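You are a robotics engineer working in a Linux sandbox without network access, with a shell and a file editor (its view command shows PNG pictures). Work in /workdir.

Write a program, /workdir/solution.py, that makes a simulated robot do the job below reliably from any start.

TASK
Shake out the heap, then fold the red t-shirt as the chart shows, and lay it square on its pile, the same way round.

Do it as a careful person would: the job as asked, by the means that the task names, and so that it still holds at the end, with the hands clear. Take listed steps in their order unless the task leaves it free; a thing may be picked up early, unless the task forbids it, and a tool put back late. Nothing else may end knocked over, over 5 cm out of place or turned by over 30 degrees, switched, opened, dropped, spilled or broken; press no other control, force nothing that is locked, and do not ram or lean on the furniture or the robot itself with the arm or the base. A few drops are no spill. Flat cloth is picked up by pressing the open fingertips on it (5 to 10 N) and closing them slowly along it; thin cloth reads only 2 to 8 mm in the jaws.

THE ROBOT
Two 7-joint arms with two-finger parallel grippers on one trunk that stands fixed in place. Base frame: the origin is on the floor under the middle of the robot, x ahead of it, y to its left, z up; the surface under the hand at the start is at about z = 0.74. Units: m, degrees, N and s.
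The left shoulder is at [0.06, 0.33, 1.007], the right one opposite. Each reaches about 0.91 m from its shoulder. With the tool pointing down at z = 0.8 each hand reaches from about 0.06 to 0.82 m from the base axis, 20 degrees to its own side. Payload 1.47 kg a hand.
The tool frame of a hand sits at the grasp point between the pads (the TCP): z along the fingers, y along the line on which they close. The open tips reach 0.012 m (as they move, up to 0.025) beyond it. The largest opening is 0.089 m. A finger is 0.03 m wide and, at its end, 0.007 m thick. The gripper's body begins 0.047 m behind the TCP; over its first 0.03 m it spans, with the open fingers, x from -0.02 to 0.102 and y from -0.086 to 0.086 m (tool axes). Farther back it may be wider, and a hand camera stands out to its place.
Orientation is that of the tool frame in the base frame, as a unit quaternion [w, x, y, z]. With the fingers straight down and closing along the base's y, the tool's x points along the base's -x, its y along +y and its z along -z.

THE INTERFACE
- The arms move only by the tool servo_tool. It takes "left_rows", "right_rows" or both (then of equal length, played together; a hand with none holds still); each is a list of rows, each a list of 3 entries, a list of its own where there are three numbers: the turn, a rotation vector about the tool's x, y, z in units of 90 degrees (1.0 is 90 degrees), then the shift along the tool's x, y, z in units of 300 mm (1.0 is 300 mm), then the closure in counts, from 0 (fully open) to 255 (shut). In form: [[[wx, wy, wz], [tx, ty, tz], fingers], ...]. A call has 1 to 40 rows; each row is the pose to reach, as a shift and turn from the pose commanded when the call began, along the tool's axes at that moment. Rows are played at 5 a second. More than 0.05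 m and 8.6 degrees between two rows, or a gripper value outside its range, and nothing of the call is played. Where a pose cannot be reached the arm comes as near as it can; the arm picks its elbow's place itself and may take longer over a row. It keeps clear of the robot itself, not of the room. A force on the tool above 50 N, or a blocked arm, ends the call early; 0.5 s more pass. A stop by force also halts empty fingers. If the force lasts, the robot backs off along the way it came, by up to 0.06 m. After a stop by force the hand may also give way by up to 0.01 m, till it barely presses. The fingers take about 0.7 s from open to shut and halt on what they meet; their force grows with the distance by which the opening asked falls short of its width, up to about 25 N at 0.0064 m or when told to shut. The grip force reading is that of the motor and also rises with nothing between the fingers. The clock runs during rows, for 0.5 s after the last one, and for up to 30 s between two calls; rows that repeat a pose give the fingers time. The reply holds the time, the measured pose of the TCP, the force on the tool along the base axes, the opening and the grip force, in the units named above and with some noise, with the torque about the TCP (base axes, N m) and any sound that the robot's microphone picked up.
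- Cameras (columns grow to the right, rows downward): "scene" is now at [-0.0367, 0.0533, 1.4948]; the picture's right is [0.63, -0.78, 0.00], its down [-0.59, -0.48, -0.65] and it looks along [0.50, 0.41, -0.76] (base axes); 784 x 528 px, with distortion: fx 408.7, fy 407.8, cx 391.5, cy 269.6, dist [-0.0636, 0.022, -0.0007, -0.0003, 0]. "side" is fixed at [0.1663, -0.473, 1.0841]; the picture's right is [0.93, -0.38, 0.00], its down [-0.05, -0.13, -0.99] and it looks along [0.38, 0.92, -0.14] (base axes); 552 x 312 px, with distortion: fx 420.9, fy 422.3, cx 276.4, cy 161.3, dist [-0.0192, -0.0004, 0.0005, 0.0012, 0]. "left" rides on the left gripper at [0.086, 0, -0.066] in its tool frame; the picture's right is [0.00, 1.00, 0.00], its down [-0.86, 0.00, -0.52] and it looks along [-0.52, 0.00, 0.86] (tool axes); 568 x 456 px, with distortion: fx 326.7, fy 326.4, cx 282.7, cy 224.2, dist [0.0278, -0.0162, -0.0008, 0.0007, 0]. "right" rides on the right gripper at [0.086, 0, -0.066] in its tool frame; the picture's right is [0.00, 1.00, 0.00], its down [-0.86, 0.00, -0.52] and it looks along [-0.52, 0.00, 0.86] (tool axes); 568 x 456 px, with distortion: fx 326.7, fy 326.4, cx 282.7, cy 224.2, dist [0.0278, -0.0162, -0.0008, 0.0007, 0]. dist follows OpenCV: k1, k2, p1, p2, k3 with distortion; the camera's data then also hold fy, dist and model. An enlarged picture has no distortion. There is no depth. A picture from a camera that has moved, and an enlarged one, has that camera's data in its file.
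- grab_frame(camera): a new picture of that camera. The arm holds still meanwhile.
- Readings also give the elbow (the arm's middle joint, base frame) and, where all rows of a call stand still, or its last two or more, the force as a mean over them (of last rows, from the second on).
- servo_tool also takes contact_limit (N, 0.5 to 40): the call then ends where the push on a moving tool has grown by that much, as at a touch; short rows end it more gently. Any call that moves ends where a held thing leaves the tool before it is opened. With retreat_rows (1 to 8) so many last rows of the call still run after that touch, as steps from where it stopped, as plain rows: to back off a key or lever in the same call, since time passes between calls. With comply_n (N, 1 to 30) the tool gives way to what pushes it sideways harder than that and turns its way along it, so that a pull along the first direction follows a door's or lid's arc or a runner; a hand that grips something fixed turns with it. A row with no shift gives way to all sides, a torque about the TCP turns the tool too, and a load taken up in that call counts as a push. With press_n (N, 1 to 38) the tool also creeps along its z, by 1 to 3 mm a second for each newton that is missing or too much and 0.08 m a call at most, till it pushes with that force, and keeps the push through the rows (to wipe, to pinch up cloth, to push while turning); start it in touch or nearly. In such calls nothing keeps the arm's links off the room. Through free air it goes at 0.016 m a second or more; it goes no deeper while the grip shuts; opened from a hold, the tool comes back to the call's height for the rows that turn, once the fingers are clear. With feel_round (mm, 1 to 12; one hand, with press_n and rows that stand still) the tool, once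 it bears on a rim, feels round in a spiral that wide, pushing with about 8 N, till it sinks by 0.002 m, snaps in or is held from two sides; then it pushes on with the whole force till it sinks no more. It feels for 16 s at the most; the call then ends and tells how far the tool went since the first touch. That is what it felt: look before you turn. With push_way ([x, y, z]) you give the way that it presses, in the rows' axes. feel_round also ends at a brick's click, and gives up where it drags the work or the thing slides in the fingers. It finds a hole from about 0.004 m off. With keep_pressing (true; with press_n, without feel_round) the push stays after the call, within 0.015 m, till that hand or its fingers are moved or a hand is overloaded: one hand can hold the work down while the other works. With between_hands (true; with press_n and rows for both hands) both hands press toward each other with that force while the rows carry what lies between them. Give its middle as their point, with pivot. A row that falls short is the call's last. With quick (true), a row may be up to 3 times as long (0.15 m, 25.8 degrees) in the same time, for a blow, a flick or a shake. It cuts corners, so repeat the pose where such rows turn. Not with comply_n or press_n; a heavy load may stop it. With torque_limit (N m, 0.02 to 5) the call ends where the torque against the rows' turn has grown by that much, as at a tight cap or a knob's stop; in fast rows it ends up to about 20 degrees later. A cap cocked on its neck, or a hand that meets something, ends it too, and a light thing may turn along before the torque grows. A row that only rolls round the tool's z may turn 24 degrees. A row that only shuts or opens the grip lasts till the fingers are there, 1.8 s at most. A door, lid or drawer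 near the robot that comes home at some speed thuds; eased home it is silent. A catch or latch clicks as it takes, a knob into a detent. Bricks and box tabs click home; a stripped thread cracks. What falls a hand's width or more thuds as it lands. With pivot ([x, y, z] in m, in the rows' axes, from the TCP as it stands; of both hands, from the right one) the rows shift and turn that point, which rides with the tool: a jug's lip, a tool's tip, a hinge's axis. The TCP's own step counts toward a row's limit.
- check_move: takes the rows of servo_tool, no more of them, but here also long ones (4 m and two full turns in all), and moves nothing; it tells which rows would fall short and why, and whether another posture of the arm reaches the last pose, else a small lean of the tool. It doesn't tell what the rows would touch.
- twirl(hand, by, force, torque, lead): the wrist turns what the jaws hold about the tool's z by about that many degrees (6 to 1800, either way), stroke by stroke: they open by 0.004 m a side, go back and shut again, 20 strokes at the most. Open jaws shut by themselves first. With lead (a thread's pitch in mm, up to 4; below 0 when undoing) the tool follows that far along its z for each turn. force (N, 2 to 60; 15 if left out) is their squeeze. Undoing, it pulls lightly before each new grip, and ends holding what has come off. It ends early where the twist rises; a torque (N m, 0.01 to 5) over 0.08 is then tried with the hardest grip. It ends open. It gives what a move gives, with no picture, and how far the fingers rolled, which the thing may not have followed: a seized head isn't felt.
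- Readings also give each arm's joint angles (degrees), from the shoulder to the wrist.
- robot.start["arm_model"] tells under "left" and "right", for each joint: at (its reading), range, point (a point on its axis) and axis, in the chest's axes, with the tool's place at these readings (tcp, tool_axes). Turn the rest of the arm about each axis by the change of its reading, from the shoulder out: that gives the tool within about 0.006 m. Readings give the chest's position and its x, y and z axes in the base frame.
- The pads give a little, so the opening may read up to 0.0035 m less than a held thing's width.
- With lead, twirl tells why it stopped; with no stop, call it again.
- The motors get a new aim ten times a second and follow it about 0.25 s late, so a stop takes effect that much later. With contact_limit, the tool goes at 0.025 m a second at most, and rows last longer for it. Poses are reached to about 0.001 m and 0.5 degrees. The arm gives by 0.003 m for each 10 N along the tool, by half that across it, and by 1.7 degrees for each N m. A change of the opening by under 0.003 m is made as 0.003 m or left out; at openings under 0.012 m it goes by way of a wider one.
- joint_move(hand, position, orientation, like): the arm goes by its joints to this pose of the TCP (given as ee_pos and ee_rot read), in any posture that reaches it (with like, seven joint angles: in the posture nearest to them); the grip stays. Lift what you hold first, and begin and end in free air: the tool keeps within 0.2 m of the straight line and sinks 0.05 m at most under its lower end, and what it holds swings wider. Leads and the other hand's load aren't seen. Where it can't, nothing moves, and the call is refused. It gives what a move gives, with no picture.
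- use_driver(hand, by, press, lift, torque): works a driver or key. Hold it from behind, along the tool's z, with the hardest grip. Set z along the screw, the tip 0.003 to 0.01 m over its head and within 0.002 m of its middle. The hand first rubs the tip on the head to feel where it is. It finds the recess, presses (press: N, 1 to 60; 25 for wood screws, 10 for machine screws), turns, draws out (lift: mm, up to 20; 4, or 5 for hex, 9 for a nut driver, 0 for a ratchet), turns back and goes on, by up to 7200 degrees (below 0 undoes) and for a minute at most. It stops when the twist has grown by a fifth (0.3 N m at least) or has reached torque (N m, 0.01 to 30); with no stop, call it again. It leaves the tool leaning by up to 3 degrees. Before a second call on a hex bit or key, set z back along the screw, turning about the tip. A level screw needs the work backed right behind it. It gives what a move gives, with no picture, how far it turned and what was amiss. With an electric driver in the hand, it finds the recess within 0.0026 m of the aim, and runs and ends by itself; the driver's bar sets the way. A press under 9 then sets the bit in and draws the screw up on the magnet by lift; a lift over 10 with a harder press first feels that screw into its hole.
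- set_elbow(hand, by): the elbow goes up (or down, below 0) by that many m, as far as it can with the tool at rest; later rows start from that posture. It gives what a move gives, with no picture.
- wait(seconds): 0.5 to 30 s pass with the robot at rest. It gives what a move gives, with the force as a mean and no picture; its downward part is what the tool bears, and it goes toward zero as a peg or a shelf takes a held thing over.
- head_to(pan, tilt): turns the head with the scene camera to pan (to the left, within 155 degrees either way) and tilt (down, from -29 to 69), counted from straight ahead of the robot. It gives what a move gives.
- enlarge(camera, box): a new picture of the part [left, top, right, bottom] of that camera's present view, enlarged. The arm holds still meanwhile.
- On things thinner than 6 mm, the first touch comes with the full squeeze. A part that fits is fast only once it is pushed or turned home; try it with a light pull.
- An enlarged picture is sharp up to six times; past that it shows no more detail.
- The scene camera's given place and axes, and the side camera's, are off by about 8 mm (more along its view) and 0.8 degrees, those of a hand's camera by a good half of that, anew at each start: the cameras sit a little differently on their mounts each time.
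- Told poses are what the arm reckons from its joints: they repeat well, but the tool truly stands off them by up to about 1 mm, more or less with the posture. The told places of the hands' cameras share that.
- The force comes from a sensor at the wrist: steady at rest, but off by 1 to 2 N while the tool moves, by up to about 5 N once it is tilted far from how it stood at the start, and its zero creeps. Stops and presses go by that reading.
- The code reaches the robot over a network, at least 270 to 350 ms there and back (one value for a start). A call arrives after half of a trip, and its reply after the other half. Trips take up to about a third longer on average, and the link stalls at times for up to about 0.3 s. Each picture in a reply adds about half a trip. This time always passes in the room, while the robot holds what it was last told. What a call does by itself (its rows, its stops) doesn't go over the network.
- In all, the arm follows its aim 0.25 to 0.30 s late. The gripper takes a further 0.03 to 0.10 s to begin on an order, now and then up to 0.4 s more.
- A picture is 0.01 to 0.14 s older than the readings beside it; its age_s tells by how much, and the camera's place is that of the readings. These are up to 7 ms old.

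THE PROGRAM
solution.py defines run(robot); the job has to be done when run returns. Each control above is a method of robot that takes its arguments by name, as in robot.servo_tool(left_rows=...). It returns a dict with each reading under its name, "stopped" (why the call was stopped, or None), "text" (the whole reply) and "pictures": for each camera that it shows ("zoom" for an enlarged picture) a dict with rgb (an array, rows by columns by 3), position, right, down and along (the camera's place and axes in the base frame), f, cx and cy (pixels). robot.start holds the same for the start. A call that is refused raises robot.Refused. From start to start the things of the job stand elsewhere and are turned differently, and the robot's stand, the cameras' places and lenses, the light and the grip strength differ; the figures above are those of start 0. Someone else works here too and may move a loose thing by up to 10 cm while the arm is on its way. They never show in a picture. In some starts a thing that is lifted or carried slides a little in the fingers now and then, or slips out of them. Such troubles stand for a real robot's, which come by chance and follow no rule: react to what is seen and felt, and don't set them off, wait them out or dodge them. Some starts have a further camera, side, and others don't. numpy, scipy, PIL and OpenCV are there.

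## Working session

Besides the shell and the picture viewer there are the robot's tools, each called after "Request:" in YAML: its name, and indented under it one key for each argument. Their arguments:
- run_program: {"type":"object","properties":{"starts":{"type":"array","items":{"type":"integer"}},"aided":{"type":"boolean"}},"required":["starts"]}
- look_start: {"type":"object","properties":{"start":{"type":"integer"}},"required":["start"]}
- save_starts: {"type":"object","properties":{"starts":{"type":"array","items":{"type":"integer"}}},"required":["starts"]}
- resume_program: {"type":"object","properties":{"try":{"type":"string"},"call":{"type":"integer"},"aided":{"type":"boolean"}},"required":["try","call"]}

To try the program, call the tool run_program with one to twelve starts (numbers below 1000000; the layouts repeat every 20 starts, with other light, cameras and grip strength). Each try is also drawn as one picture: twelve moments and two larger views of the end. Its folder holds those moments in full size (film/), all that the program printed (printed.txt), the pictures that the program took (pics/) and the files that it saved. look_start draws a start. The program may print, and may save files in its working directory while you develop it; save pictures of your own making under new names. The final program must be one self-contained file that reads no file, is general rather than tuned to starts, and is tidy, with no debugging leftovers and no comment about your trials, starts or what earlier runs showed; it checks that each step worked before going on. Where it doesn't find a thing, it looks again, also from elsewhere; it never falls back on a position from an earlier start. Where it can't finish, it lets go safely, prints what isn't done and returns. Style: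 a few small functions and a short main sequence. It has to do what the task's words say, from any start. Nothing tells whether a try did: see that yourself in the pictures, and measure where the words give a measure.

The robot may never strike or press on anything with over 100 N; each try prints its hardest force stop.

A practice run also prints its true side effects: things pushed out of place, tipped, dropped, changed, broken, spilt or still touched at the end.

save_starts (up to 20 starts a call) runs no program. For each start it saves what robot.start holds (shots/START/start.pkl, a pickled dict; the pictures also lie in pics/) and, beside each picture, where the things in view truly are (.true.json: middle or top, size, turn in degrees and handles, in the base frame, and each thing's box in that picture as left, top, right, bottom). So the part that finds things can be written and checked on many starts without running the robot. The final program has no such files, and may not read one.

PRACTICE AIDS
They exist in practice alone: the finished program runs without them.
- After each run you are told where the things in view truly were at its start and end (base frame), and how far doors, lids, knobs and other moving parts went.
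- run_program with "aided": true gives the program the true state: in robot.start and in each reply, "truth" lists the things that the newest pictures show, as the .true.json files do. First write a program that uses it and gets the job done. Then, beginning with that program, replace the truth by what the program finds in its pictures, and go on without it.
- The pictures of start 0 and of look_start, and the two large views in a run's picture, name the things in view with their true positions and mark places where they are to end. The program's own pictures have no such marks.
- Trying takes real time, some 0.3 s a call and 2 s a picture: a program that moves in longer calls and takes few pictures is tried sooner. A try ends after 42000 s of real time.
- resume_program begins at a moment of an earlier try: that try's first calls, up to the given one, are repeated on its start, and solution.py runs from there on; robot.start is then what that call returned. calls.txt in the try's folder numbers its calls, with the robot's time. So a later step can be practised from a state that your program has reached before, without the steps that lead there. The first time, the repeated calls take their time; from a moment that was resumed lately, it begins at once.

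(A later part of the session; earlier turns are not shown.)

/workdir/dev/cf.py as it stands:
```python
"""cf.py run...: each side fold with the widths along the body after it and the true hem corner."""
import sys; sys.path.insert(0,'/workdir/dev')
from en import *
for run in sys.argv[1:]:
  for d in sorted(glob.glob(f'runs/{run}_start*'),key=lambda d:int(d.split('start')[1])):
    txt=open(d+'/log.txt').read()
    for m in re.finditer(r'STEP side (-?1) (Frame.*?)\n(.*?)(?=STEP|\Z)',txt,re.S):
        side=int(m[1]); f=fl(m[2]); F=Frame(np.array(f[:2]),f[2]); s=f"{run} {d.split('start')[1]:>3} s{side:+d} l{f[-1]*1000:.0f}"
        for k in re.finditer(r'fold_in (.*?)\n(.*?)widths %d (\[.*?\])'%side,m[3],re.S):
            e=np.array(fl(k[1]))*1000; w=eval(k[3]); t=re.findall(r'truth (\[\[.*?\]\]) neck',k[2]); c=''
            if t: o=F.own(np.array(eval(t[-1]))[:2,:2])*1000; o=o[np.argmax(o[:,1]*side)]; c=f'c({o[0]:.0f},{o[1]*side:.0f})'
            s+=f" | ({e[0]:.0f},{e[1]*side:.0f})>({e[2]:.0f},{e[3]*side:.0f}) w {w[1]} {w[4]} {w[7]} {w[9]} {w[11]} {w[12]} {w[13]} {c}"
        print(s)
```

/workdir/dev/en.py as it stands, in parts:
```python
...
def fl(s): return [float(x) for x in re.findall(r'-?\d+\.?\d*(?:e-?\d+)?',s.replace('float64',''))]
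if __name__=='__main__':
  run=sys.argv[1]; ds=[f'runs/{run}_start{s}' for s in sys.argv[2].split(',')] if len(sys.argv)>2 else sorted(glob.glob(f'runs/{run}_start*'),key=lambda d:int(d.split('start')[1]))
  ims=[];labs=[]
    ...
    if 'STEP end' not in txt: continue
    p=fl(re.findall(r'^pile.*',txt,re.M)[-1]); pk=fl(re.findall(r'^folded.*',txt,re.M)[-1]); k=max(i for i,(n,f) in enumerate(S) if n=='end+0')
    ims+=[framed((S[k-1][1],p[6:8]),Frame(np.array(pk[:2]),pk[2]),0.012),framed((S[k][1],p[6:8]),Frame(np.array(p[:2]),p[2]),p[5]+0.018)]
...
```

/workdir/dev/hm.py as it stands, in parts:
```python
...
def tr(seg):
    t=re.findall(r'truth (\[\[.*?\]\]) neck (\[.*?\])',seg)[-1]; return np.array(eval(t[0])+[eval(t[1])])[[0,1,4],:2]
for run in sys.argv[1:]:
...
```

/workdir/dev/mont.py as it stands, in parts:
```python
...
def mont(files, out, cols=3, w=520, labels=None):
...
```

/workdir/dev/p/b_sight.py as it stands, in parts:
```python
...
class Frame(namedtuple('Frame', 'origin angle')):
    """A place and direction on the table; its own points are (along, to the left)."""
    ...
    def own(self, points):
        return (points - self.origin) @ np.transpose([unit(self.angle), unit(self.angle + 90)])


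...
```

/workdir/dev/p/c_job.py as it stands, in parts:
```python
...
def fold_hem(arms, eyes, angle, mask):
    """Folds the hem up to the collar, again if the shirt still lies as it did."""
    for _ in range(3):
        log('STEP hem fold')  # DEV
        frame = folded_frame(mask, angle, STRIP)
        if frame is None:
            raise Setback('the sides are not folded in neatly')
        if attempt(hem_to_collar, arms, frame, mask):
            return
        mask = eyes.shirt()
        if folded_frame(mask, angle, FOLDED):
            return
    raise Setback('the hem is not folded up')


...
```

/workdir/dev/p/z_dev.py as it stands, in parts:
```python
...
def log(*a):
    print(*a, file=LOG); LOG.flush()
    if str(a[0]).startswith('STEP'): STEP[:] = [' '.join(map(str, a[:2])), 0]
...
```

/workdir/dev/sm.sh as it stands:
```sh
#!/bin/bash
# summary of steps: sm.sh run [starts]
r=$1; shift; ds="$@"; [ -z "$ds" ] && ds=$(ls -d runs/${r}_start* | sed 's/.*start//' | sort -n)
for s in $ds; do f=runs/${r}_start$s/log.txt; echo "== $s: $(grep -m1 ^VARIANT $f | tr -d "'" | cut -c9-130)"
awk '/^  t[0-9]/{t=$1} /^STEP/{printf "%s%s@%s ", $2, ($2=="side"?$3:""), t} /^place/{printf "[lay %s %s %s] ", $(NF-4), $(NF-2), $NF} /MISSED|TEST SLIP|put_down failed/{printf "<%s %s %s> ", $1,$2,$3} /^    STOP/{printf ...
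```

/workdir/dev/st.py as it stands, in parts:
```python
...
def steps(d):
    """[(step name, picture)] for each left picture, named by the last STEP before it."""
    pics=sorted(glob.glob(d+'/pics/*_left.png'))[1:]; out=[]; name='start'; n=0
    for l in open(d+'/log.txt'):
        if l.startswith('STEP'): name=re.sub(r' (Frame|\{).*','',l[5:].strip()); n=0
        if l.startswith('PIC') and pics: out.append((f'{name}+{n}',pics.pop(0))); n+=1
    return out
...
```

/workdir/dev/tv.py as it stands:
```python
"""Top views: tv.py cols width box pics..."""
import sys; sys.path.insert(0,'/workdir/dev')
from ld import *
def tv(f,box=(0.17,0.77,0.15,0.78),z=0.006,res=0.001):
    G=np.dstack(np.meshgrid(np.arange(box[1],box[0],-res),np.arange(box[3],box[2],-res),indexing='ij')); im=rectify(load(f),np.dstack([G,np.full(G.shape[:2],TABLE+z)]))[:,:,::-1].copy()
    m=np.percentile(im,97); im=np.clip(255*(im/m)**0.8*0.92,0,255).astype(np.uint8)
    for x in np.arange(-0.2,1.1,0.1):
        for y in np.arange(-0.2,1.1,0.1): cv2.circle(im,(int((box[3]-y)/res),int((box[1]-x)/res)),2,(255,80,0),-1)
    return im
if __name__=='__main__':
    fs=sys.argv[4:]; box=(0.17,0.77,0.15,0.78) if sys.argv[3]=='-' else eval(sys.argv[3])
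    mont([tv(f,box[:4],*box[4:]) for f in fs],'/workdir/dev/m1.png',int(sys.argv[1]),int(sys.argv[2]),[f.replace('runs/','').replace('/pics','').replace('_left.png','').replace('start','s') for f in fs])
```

```bash
cd /workdir; bash dev/sm.sh 015 | grep -v "^==" ; python3 dev/cf.py 015 | sort -k3,3 -s; python3 dev/hm.py 015; python3 dev/en.py 015; grep -h "^on pile" runs/015_start*/log.txt
```

```text
shake_by_ends0@t18.8 h0.41 lay_by_hem1@t50.5 [lay 0.015 0.038 0.965] side1@t82.4 side-1@t114.6 hem@t148.5 packet@t164.8 turn@t176.4 end@t204.8 t207.2
shake_by_ends0@t19.1 h0.55 lay_by_hem1@t52.9 [lay 0.018 0.057 0.94] side1@t85.2 side-1@t119.8 hem@t156.0 packet@t173.6 turn@t185.1 end@t217.4 t219.9
shake_by_ends0@t19.6 h0.5 lay_by_hem1@t51.9 [lay 0.005 0.045 0.967] side1@t82.0 side-1@t115.8 hem@t149.3 packet@t166.5 turn@t178.9 end@t208.0 t210.6
shake_by_ends0@t19.8 h0.45 turn_round1@t52.3 h0.44 lay_by_hem2@t111.2 [lay 0.012 0.025 0.97] side1@t141.2 side-1@t179.1 hem@t214.0 packet@t230.9 turn@t244.3 end@t273.3 t275.8
shake_by_ends0@t19.4 h0.46 turn_round1@t51.1 h0.51 lay_by_hem2@t105.4 [lay 0.01 0.018 0.99] side1@t136.3 side-1@t173.1 hem@t208.4 packet@t225.0 turn@t237.2 end@t269.9 t272.1
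shake_by_ends0@t19.1 h0.47 lay_by_hem1@t51.0 [lay 0.002 0.021 0.992] side1@t83.9 side-1@t117.9 hem@t136.2 packet@t153.4 turn@t166.0 end@t189.8 take_off@t192.5 <SETBACK> trail0@t214.8 shake_by_ends1@t236.3 h0.9 shake_by_ends2@t263.6 h0.9 shake_by_ends3@t290.4 <SETBACK> trail4@t316.6 t339.0
shake_by_ends0@t19.7 h0.65 turn_round1@t52.8 h0.56 lay_by_hem2@t110.9 [lay 0.004 0.022 0.987] side1@t142.6 side-1@t181.6 hem@t199.4 packet@t216.5 turn@t228.9 end@t260.8 t263.2
shake_by_ends0@t20.1 h0.5 turn_round1@t58.9 h0.37 lay_by_hem2@t119.5 [lay 0.009 0.019 0.987] side1@t151.3 side-1@t189.4 hem@t222.6 packet@t239.8 turn@t252.6 end@t280.8 t283.4
shake_by_ends0@t18.9 h0.57 turn_round1@t52.7 h0.52 lay_by_hem2@t106.6 [lay 0.011 0.02 0.986] side1@t136.8 side-1@t173.8 hem@t208.6 packet@t225.8 turn@t238.3 end@t264.0 t266.5
shake_by_ends0@t18.8 h0.61 turn_round1@t49.7 h0.54 lay_by_hem2@t107.7 [lay 0.003 0.019 0.988] side1@t137.7 side-1@t170.0 hem@t187.2 packet@t203.5 turn@t215.1 end@t243.2 t245.7
shake_by_ends0@t19.2 h0.48 lay_by_hem1@t50.9 [lay 0.004 0.047 0.964] side1@t83.9 side-1@t116.9 hem@t151.7 packet@t170.3 turn@t182.6 end@t215.6 t218.1
shake_by_ends0@t19.0 h0.48 turn_round1@t53.6 h0.51 lay_by_hem2@t112.6 [lay 0.005 0.043 0.966] side1@t144.2 side-1@t182.6 hem@t215.7 packet@t232.9 turn@t245.6 end@t272.8 t275.3
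015  60 s+1 l86 | (118,184)>(118,8) w 81 82 84 86 92 106 86 c(397,96) | (406,97)>(409,69) w 82 83 85 86 84 81 79 c(403,51)
015  61 s+1 l86 | (118,168)>(118,24) w 80 76 80 111 139 158 115 c(399,161) | (381,155)>(413,11) w 82 76 65 64 68 67 69 c(430,-4)
015  62 s+1 l86 | (118,175)>(118,17) w 88 88 97 103 109 110 113 c(425,65) | (409,112)>(410,54) w 90 91 95 94 83 78 74 c(421,29)
015  63 s+1 l86 | (118,211)>(118,-19) w 84 89 96 97 100 102 102 c(419,90) | (411,101)>(409,65) w 83 88 94 90 82 72 72 c(414,41)
015  66 s+1 l86 | (118,223)>(118,-31) w 92 96 105 112 117 122 127 c(421,85) | (409,125)>(410,41) w 94 97 95 87 79 76 72 c(412,7)
015  67 s+1 l86 | (118,224)>(118,-32) w 94 92 96 97 100 102 103 c(425,88) | (414,103)>(411,63) w 94 93 96 95 83 77 73 c(417,53)
015  68 s+1 l86 | (118,218)>(118,-26) w 96 98 108 112 118 121 123 c(422,77) | (409,122)>(409,44) w 97 97 94 83 74 72 71 c(411,10)
015  70 s+1 l86 | (118,222)>(118,-30) w 93 91 99 105 109 111 112 c(424,80) | (406,111)>(407,55) w 95 93 93 90 77 72 70 c(414,25)
015  73 s+1 l86 | (118,218)>(118,-26) w 95 90 95 97 99 100 100 c(419,64) | (407,99)>(407,67) w 94 91 94 92 87 81 78 c(419,39)
015  75 s+1 l86 | (118,211)>(118,-19) w 94 95 100 103 105 105 108 c(422,75) | (408,108)>(410,58) w 95 96 98 91 83 77 76 c(419,34)
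015  78 s+1 l86 | (118,173)>(118,19) w 84 89 92 93 97 98 98 c(417,42) | (413,97)>(414,69) w 85 90 91 90 86 82 79 c(412,18)
015  79 s+1 l86 | (118,178)>(118,14) w 87 85 89 91 135 142 108 c(375,154) | (392,137)>(407,29) w 87 86 90 89 93 94 91 c(401,51)
015  60 s-1 l86 | (118,215)>(118,-23) w 90 86 86 95 101 103 105 c(416,73) | (407,103)>(407,49) w 90 88 87 83 72 68 63 c(412,32)
015  61 s-1 l89 | (118,231)>(118,-33) w 99 97 104 114 121 139 110 c(393,152) | (393,140)>(407,12) w 103 96 86 78 67 66 66 c(427,9)
015  62 s-1 l82 | (118,219)>(118,-34) w 81 82 80 106 141 122 66 c(365,149) | (358,139)>(409,13) w 82 79 72 70 70 68 66 c(413,18)
015  63 s-1 l84 | (118,227)>(118,-39) w 94 97 101 107 119 124 125 c(422,93) | (408,125)>(409,27) w 91 95 92 84 75 71 67 c(419,-13)
015  66 s-1 l80 | (118,215)>(118,-35) w 89 83 77 82 117 127 66 c(383,143) | (381,123)>(409,29) w 89 85 79 79 76 73 69 c(420,33)
015  67 s-1 l81 | (118,215)>(118,-32) w 84 83 82 82 84 83 83 c(422,75)
015  68 s-1 l79 | (118,216)>(118,-38) w 79 75 71 68 66 64 62 c(419,72)
015  70 s-1 l81 | (118,210)>(118,-28) w 82 80 81 86 94 97 99 c(417,73) | (404,98)>(408,54) w 83 81 83 81 74 67 68 c(417,38)
015  73 s-1 l82 | (118,216)>(118,-33) w 87 85 85 91 99 102 105 c(423,76) | (407,104)>(409,48) w 88 85 85 78 71 65 62 c(421,45)
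015  75 s-1 l80 | (118,215)>(118,-35) w 87 81 76 82 83 83 84 c(419,79)
015  78 s-1 l83 | (118,223)>(118,-37) w 76 82 87 106 128 147 70 c(393,146) | (383,145)>(411,11) w 75 81 84 81 75 72 69 c(422,-10)
015  79 s-1 l84 | (118,215)>(118,-26) w 78 82 88 92 97 99 100 c(430,68) | (416,99)>(411,53) w 79 84 89 87 78 69 68 c(416,33)
015 60 strip -14 171 [[191, 48], [196, -36], [-216, 6]] pkt -16 174 [[-74, 35], [-78, -34], [-110, -4]] slant 2 pile 4 [[54, 35], [58, -66], [116, 2]]
015 61 strip -19 170 [[211, 16], [206, -11], [-213, 16]] pkt -20 179 [[-88, 4], [-85, -16], [-105, 12]] slant -6 pile 15 [[75, 17], [71, -52], [110, 5]]
015 62 strip -19 168 [[208, 26], [196, -37], [-212, -12]] pkt -22 172 [[-71, 21], [-72, -16], [-110, -13]] slant -1 pile 4 [[59, 42], [54, -71], [119, -16]]
015 63 strip -14 179 [[207, 55], [206, -11], [-213, -9]] pkt -19 186 [[-73, 54], [-78, -23], [-105, -19]] slant -4 pile 0 [[78, 51], [59, -64], [116, -26]]
015 66 strip -24 179 [[196, 32], [207, -28], [-214, -6]] pkt -23 187 [[-63, 28], [-87, -31], [-109, -6]] slant 2 pile -16 [[41, 30], [64, -63], [119, -8]]
015 67 strip -21 178 [[202, 56], [209, -74], [-213, -7]] pkt -20 179 [[-89, 57], [-89, -55], [-107, 0]] slant -3 pile 26 [[73, 39], [61, -126], [113, -5]]
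015 68 strip -23 173 [[193, 29], [210, -68], [-216, -18]] pkt -25 181 [[-57, 23], [-88, -52], [-108, -18]] slant -2 pile -12 [[40, 7], [81, -60], [113, -25]]
015 70 strip -18 175 [[198, 42], [205, -37], [-212, -7]] pkt -18 176 [[-79, 34], [-78, -29], [-106, -4]] slant -3 pile -3 [[65, 30], [80, -55], [118, -5]]
015 73 strip -16 177 [[206, 41], [209, -52], [-212, 1]] pkt -17 181 [[-79, 50], [-79, -56], [-109, -1]] slant -3 pile 9 [[70, 34], [58, -73], [111, -2]]
015 75 strip -19 182 [[201, 58], [211, -68], [-214, -11]] pkt -18 185 [[-67, 60], [-91, -59], [-108, -5]] slant 0 pile 0 [[44, 60], [57, -113], [118, -5]]
015 78 strip -15 171 [[201, 19], [204, -1], [-217, -6]] pkt -17 175 [[-75, 13], [-90, -10], [-105, -11]] slant -2 pile 13 [[57, 25], [75, -41], [118, -11]]
015 79 strip -13 172 [[192, 44], [204, -39], [-213, 0]] pkt -14 173 [[-77, 34], [-76, -30], [-111, -5]] slant 0 pile 4 [[62, 52], [59, -64], [123, -20]]
60 top 0.826 centre [-11.  -0.] corners [[-109, 79], [-103, -83], [97, -99], [94, 90]] packet [0.21, 0.174, 0.005, 0.005, 0.971] pile err [2. 1.] 0.3
61 top 0.834 centre [-15.   1.] corners [[-100, 73], [-109, -87], [85, -97], [91, 79]] packet [0.209, 0.179, 0.01, 0.004, 0.966] pile err [ 1. -0.] -0.7
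62 top 0.826 centre [-10.  -5.] corners [[-103, 84], [-102, -87], [109, -96], [106, 85]] packet [0.216, 0.172, 0.006, 0.005, 0.986] pile err [2. 3.] -0.3
63 top 0.826 centre [-11.  -5.] corners [[-109, -90], [92, -99], [93, 78], [-94, 105]] packet [0.205, 0.186, 0.005, 0.004, 0.97] pile err [-1.  3.] -1.0
66 top 0.825 centre [-12.  -1.] corners [[-109, -83], [93, -98], [107, 89], [-101, 96]] packet [0.214, 0.187, 0.007, 0.006, 0.977] pile err [2. 2.] -0.3
67 top 0.807 centre [164. 439.] corners [[139, 584], [102, 200], [151, 209], [228, 579]] packet [0.206, 0.179, 0.008, 0.003, 0.989] pile err [0. 1.] -1.2
68 top 0.828 centre [-10.  -3.] corners [[-101, -90], [98, -100], [109, 74], [-102, 90]] packet [0.209, 0.181, 0.009, 0.005, 0.981] pile err [3. 2.] -0.6
70 top 0.823 centre [-4. -3.] corners [[-99, -89], [107, -83], [112, 80], [-91, 91]] packet [0.206, 0.176, 0.007, 0.003, 0.983] pile err [1. 1.] -1.4
73 top 0.821 centre [-7. -5.] corners [[-104, 78], [-106, -92], [99, -90], [105, 97]] packet [0.212, 0.181, 0.01, 0.002, 0.981] pile err [2. 1.] -0.5
75 top 0.829 centre [-12.  -2.] corners [[-106, 82], [-106, -86], [101, -91], [101, 93]] packet [0.212, 0.185, 0.008, 0.004, 0.988] pile err [2. 1.] 0.0
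78 top 0.829 centre [-7. -2.] corners [[-107, 81], [-97, -92], [107, -87], [107, 88]] packet [0.207, 0.175, 0.009, 0.005, 0.98] pile err [3. 0.] 0.2
79 top 0.826 centre [-6. -6.] corners [[-103, 82], [-99, -86], [102, -102], [124, 59]] packet [0.215, 0.173, 0.006, 0.003, 0.984] pile err [2. 1.] 0.4
on pile edges [-0.114 -0.094  0.116  0.09 ] ball [-0.038  0.009]
on pile edges [-0.116 -0.095  0.109  0.091] ball [-0.047  0.02 ]
on pile edges [-0.115 -0.102  0.122  0.084] ball [-0.035 -0.006]
on pile edges [-0.108 -0.101  0.112  0.095] ball [-0.044 -0.007]
on pile edges [-0.113 -0.099  0.12   0.091] ball [-0.037  0.002]
on pile edges [-0.11  -0.115  0.115  0.09 ] ball [-0.043  0.001]
on pile edges [-0.109 -0.101  0.119  0.089] ball [-0.038 -0.009]
on pile edges [-0.105 -0.093  0.119  0.087] ball [-0.034 -0.002]
on pile edges [-0.11  -0.101  0.117  0.095] ball [-0.039 -0.002]
on pile edges [-0.115 -0.107  0.121  0.091] ball [-0.036  0.001]
on pile edges [-0.109 -0.09   0.119  0.088] ball [-0.037 -0.001]
on pile edges [-0.11  -0.099  0.122  0.09 ] ball [-0.029 -0.006]
```

View /workdir/dev/m1.png

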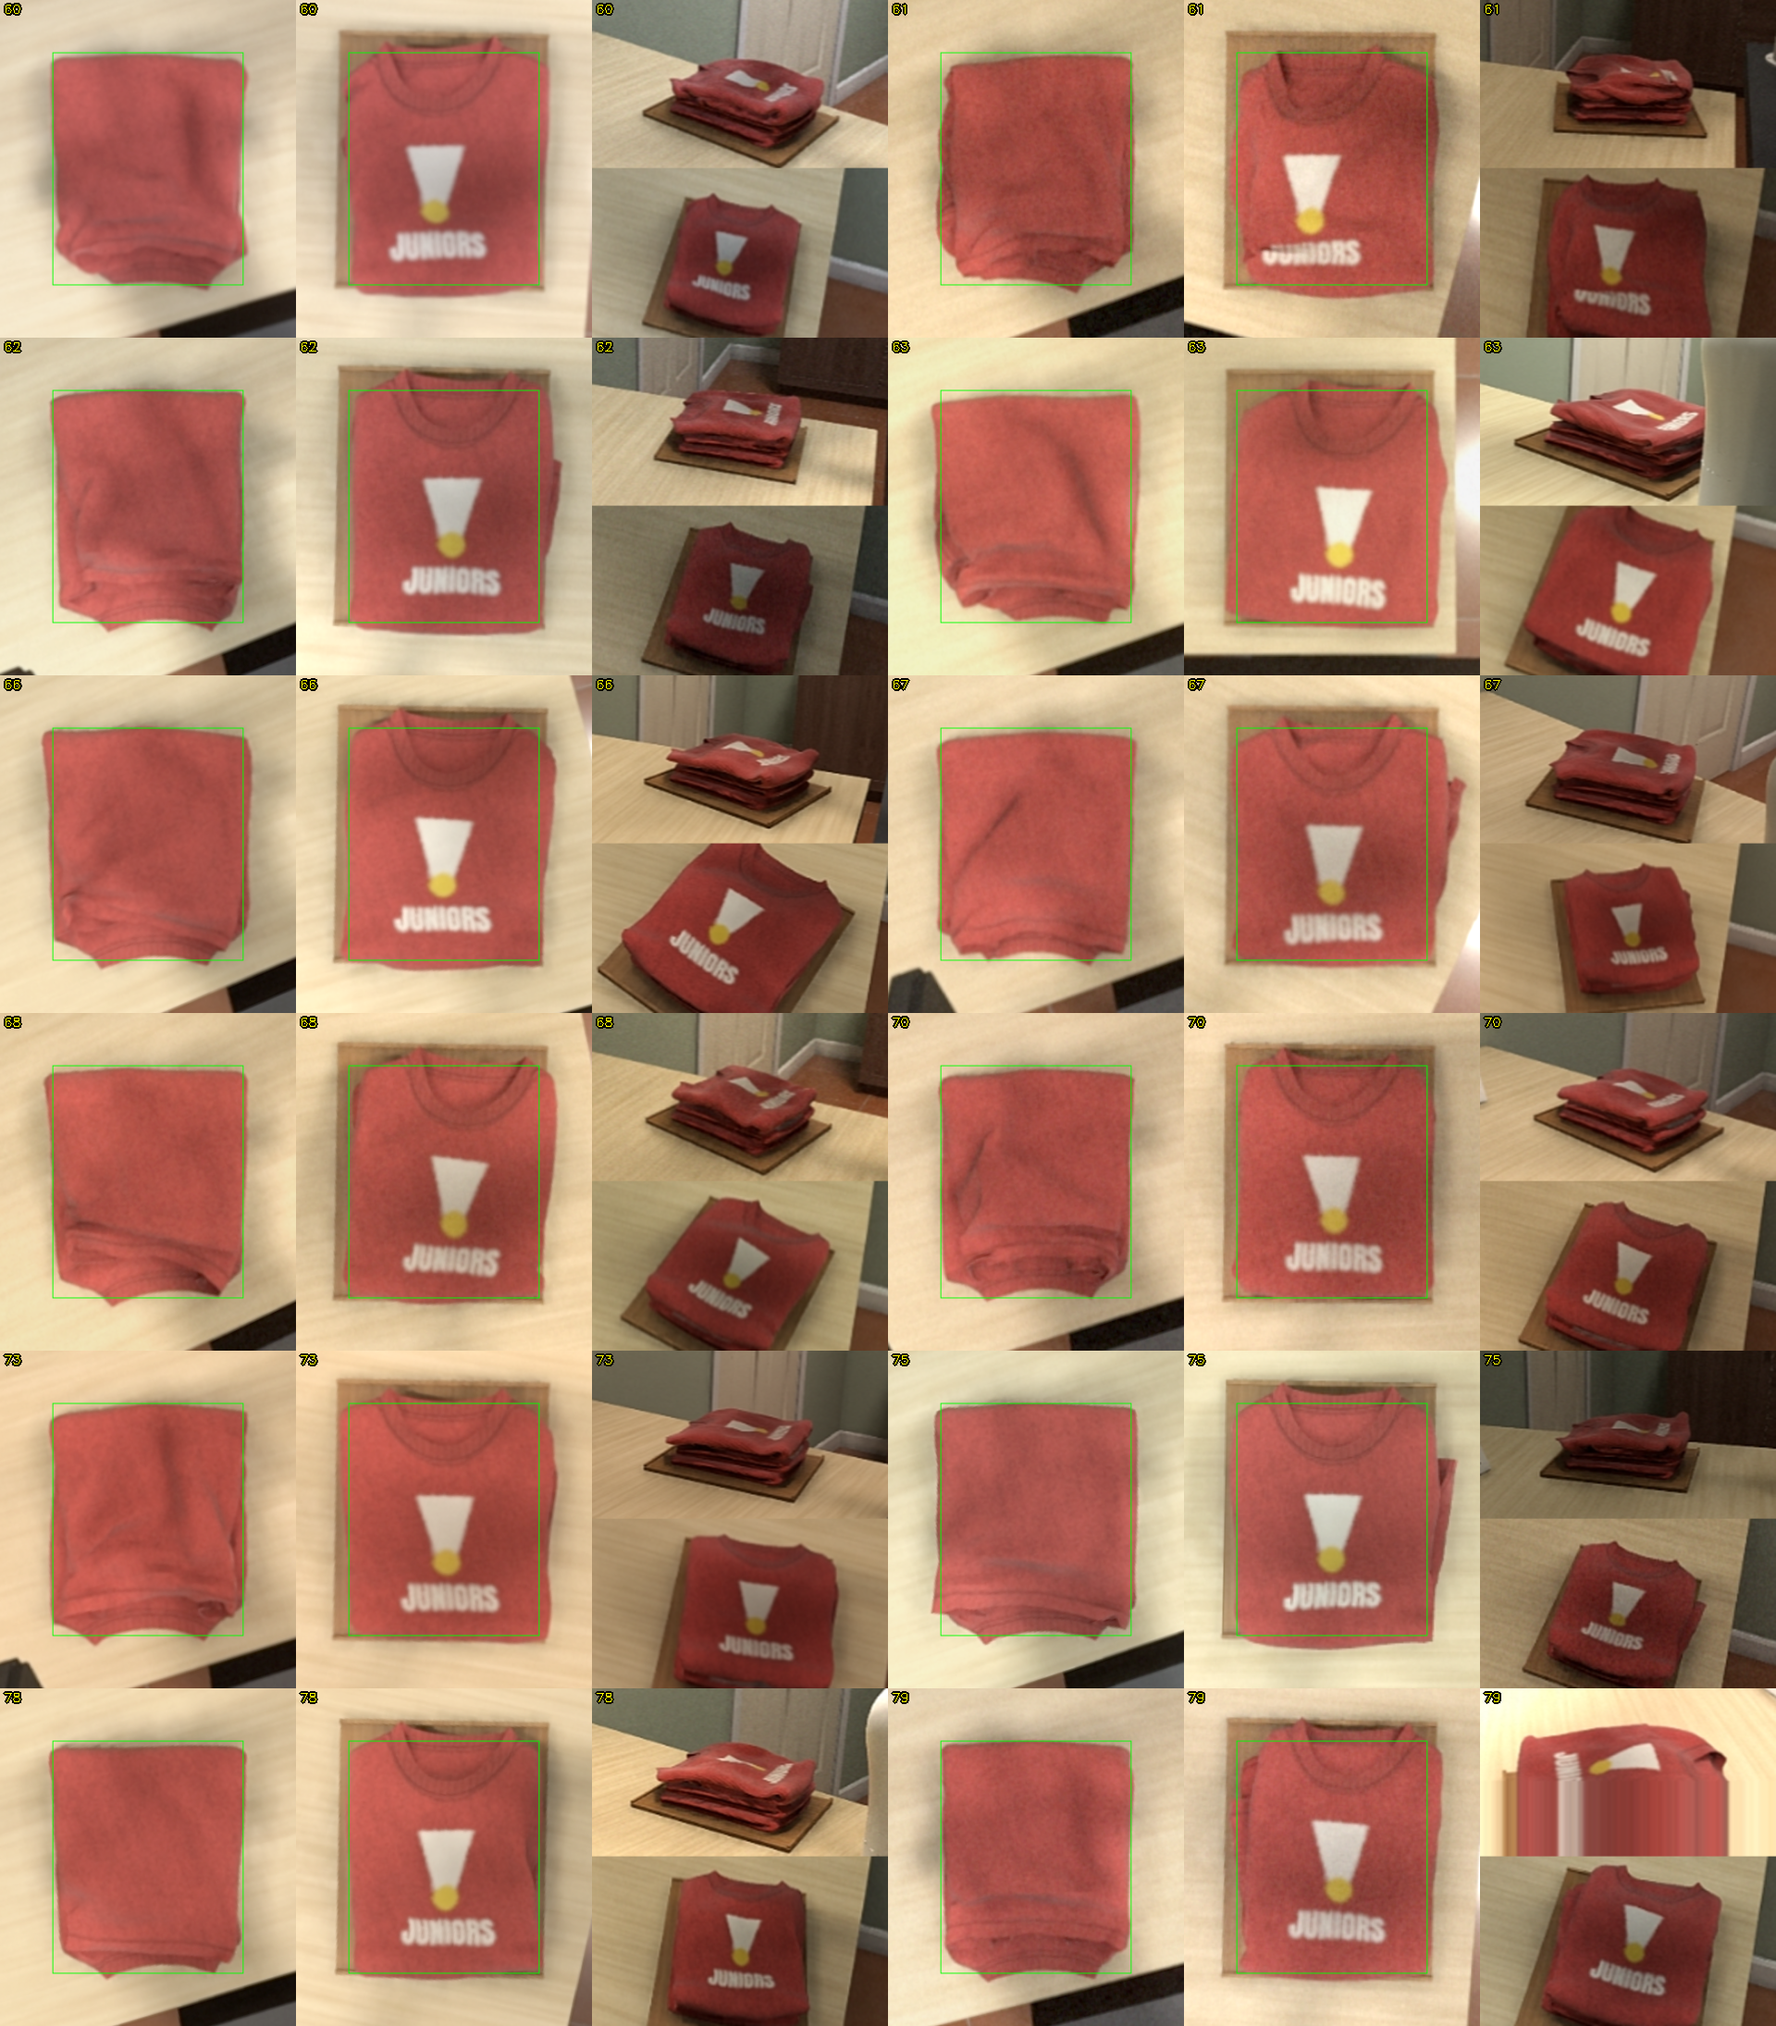

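```bash
cd /workdir; cat > dev/nk.py <<'EOF'
"""nk.py run...: the true neck (mm) in the frames of the two side folds, before and after them."""
import sys; sys.path.insert(0,'/workdir/dev')
from en import *
def tr(seg):
    t=re.findall(r'truth (\[\[.*?\]\]) neck (\[.*?\])',seg)[-1]; return np.array(eval(t[0])+[eval(t[1])])[:,:2]
for run in sys.argv[1:]:
  for d in sorted(glob.glob(f'runs/{run}_start*'),key=lambda d:int(d.split('start')[1])):
    txt=open(d+'/log.txt').read()
    if 'STEP hem fold' not in txt: continue
    i,j,k=txt.index('STEP side 1'),txt.index('STEP side -1'),txt.index('STEP hem fold')
    F1,F2,F3=[Frame(np.array(f[:2]),f[2]) for f in (fl(txt[i+11:].split('\n')[0]),fl(txt[j+12:].split('\n')[0]),fl(re.findall(r'^folded.*',txt[k:],re.M)[0]))]
    a,b,c=tr(txt[:i]),tr(txt[:j]),tr(txt[:k]); r=lambda x:(x*1000).round().astype(int).tolist()
    h=F1.own(a[:2]); h=h[np.argsort(-h[:,1])]
    print(run,d.split('start')[1],'hem',r(h),'neck in F1',r(F1.own(a[4])),r(F1.own(b[4])),r(F1.own(c[4])),'F2',r(F1.own(F2.origin)),round(F2.angle-F1.angle,1),'neck in F2',r(F2.own(b[4])),'strip',r(F3.own(c[4])),round(F3.angle-F1.angle,1))
EOF
python3 dev/nk.py 013 015; python3 dev/st.py 015 lay_by_hem1+0,lay_by_hem2+0 1 10 - 60 >/dev/null; python3 - <<'EOF'
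import sys; sys.path.insert(0,'/workdir/dev')
from st import *
ims=[];labs=[]
for s in (61,63,68,79,67):
    S=steps(f'runs/015_start{s}'); k=[i for i,(n,f) in enumerate(S) if n.startswith('lay_by_hem')][0]
    L=[(n,f) for n,f in S[k:] if n.startswith(('lay_by','side'))][:5]
    for n,f in L: ims.append(tv(f,(0.18,0.74,0.14,0.72),0.006,0.0012)); labs.append(f'{s} {n}')
    while len(ims)%5: ims.append(ims[-1]*0); labs.append('')
mont(ims,'dev/m1.png',5,380,labs)
EOF
```

```text
013 40 hem [[416, 170], [424, -145]] neck in F1 [1, 3] [-1, 1] [0, -1] F2 [0, 1] -0.3 neck in F2 [-1, 0] strip [-214, -4] 1.0
013 41 hem [[427, 150], [417, -156]] neck in F1 [-1, 1] [-2, 0] [1, -3] F2 [2, 0] -2.0 neck in F2 [-4, -1] strip [-216, 0] 0.1
013 43 hem [[420, 150], [419, -159]] neck in F1 [-1, -3] [-1, -3] [0, 11] F2 [3, -1] -1.3 neck in F2 [-4, -2] strip [-215, -3] -3.9
013 44 hem [[415, 163], [421, -153]] neck in F1 [-3, -9] [13, 6] [13, 22] F2 [7, 10] -2.2 neck in F2 [5, -3] strip [-209, -10] -7.0
013 46 hem [[411, 172], [424, -148]] neck in F1 [-4, -1] [-4, -1] [-4, 0] F2 [1, 0] -0.1 neck in F2 [-5, -2] strip [-216, -7] 0.2
013 48 hem [[417, 162], [425, -153]] neck in F1 [-1, 4] [-1, 4] [6, -1] F2 [1, -6] -0.2 neck in F2 [-2, 10] strip [-215, 8] 4.6
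013 54 hem [[409, 164], [415, -148]] neck in F1 [-3, -3] [-4, -7] [-3, -1] F2 [0, 1] -0.6 neck in F2 [-4, -8] strip [-214, -1] -2.8
013 55 hem [[407, 171], [419, -149]] neck in F1 [-1, 9] [0, 9] [0, 10] F2 [1, 1] -0.4 neck in F2 [-1, 8] strip [-216, -1] -1.2
013 56 hem [[418, 155], [413, -155]] neck in F1 [0, -16] [2, -12] [2, -12] F2 [0, -6] -1.1 neck in F2 [3, -5] strip [-212, -11] -2.2
013 58 hem [[411, 174], [433, -144]] neck in F1 [5, -16] [6, -17] [6, -17] F2 [0, -13] 1.5 neck in F2 [6, -4] strip [-213, -12] 0.2
015 60 hem [[423, 151], [422, -149]] neck in F1 [1, 0] [-2, 0] [-2, 0] F2 [-2, -1] 0.1 neck in F2 [-1, 2] strip [-216, 6] 1.1
015 61 hem [[424, 166], [426, -153]] neck in F1 [1, 9] [6, 16] [10, 45] F2 [-1, 6] -0.7 neck in F2 [6, 10] strip [-213, 16] -3.7
015 62 hem [[424, 159], [417, -154]] neck in F1 [2, -8] [2, -9] [4, -5] F2 [0, -1] -0.7 neck in F2 [2, -8] strip [-212, -12] 0.8
015 63 hem [[421, 153], [426, -152]] neck in F1 [2, -6] [1, -6] [1, -3] F2 [0, 0] -0.4 neck in F2 [1, -6] strip [-213, -9] 2.1
015 66 hem [[411, 155], [419, -161]] neck in F1 [-2, -2] [0, 0] [1, 1] F2 [1, -5] -2.2 neck in F2 [-1, 5] strip [-214, -6] -4.6
015 67 hem [[428, 155], [427, -148]] neck in F1 [-1, 0] [-1, 0] [0, -1] F2 [-2, -6] 0.4 neck in F2 [1, 6] strip [-213, -7] -1.4
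015 68 hem [[419, 152], [413, -158]] neck in F1 [-3, -2] [-1, 0] [-1, 3] F2 [2, -2] -2.2 neck in F2 [-3, 1] strip [-216, -18] -5.9
015 70 hem [[421, 152], [425, -165]] neck in F1 [2, -7] [3, -6] [4, -5] F2 [2, -9] -0.8 neck in F2 [1, 2] strip [-212, -7] -2.4
015 73 hem [[416, 158], [426, -161]] neck in F1 [1, 1] [1, 1] [1, 1] F2 [1, -3] -0.6 neck in F2 [0, 4] strip [-212, 1] -0.1
015 75 hem [[421, 156], [422, -161]] neck in F1 [-3, 2] [-1, 3] [-1, 7] F2 [0, -4] -1.5 neck in F2 [-1, 7] strip [-214, -11] -5.9
015 78 hem [[419, 157], [426, -146]] neck in F1 [-2, -2] [-2, -4] [-2, -4] F2 [-3, -4] 0.8 neck in F2 [1, 0] strip [-217, -6] 1.5
015 79 hem [[419, 172], [429, -152]] neck in F1 [-1, 1] [-2, 0] [-2, -4] F2 [-1, 0] 0.0 neck in F2 [-1, 0] strip [-213, 0] 1.3
```

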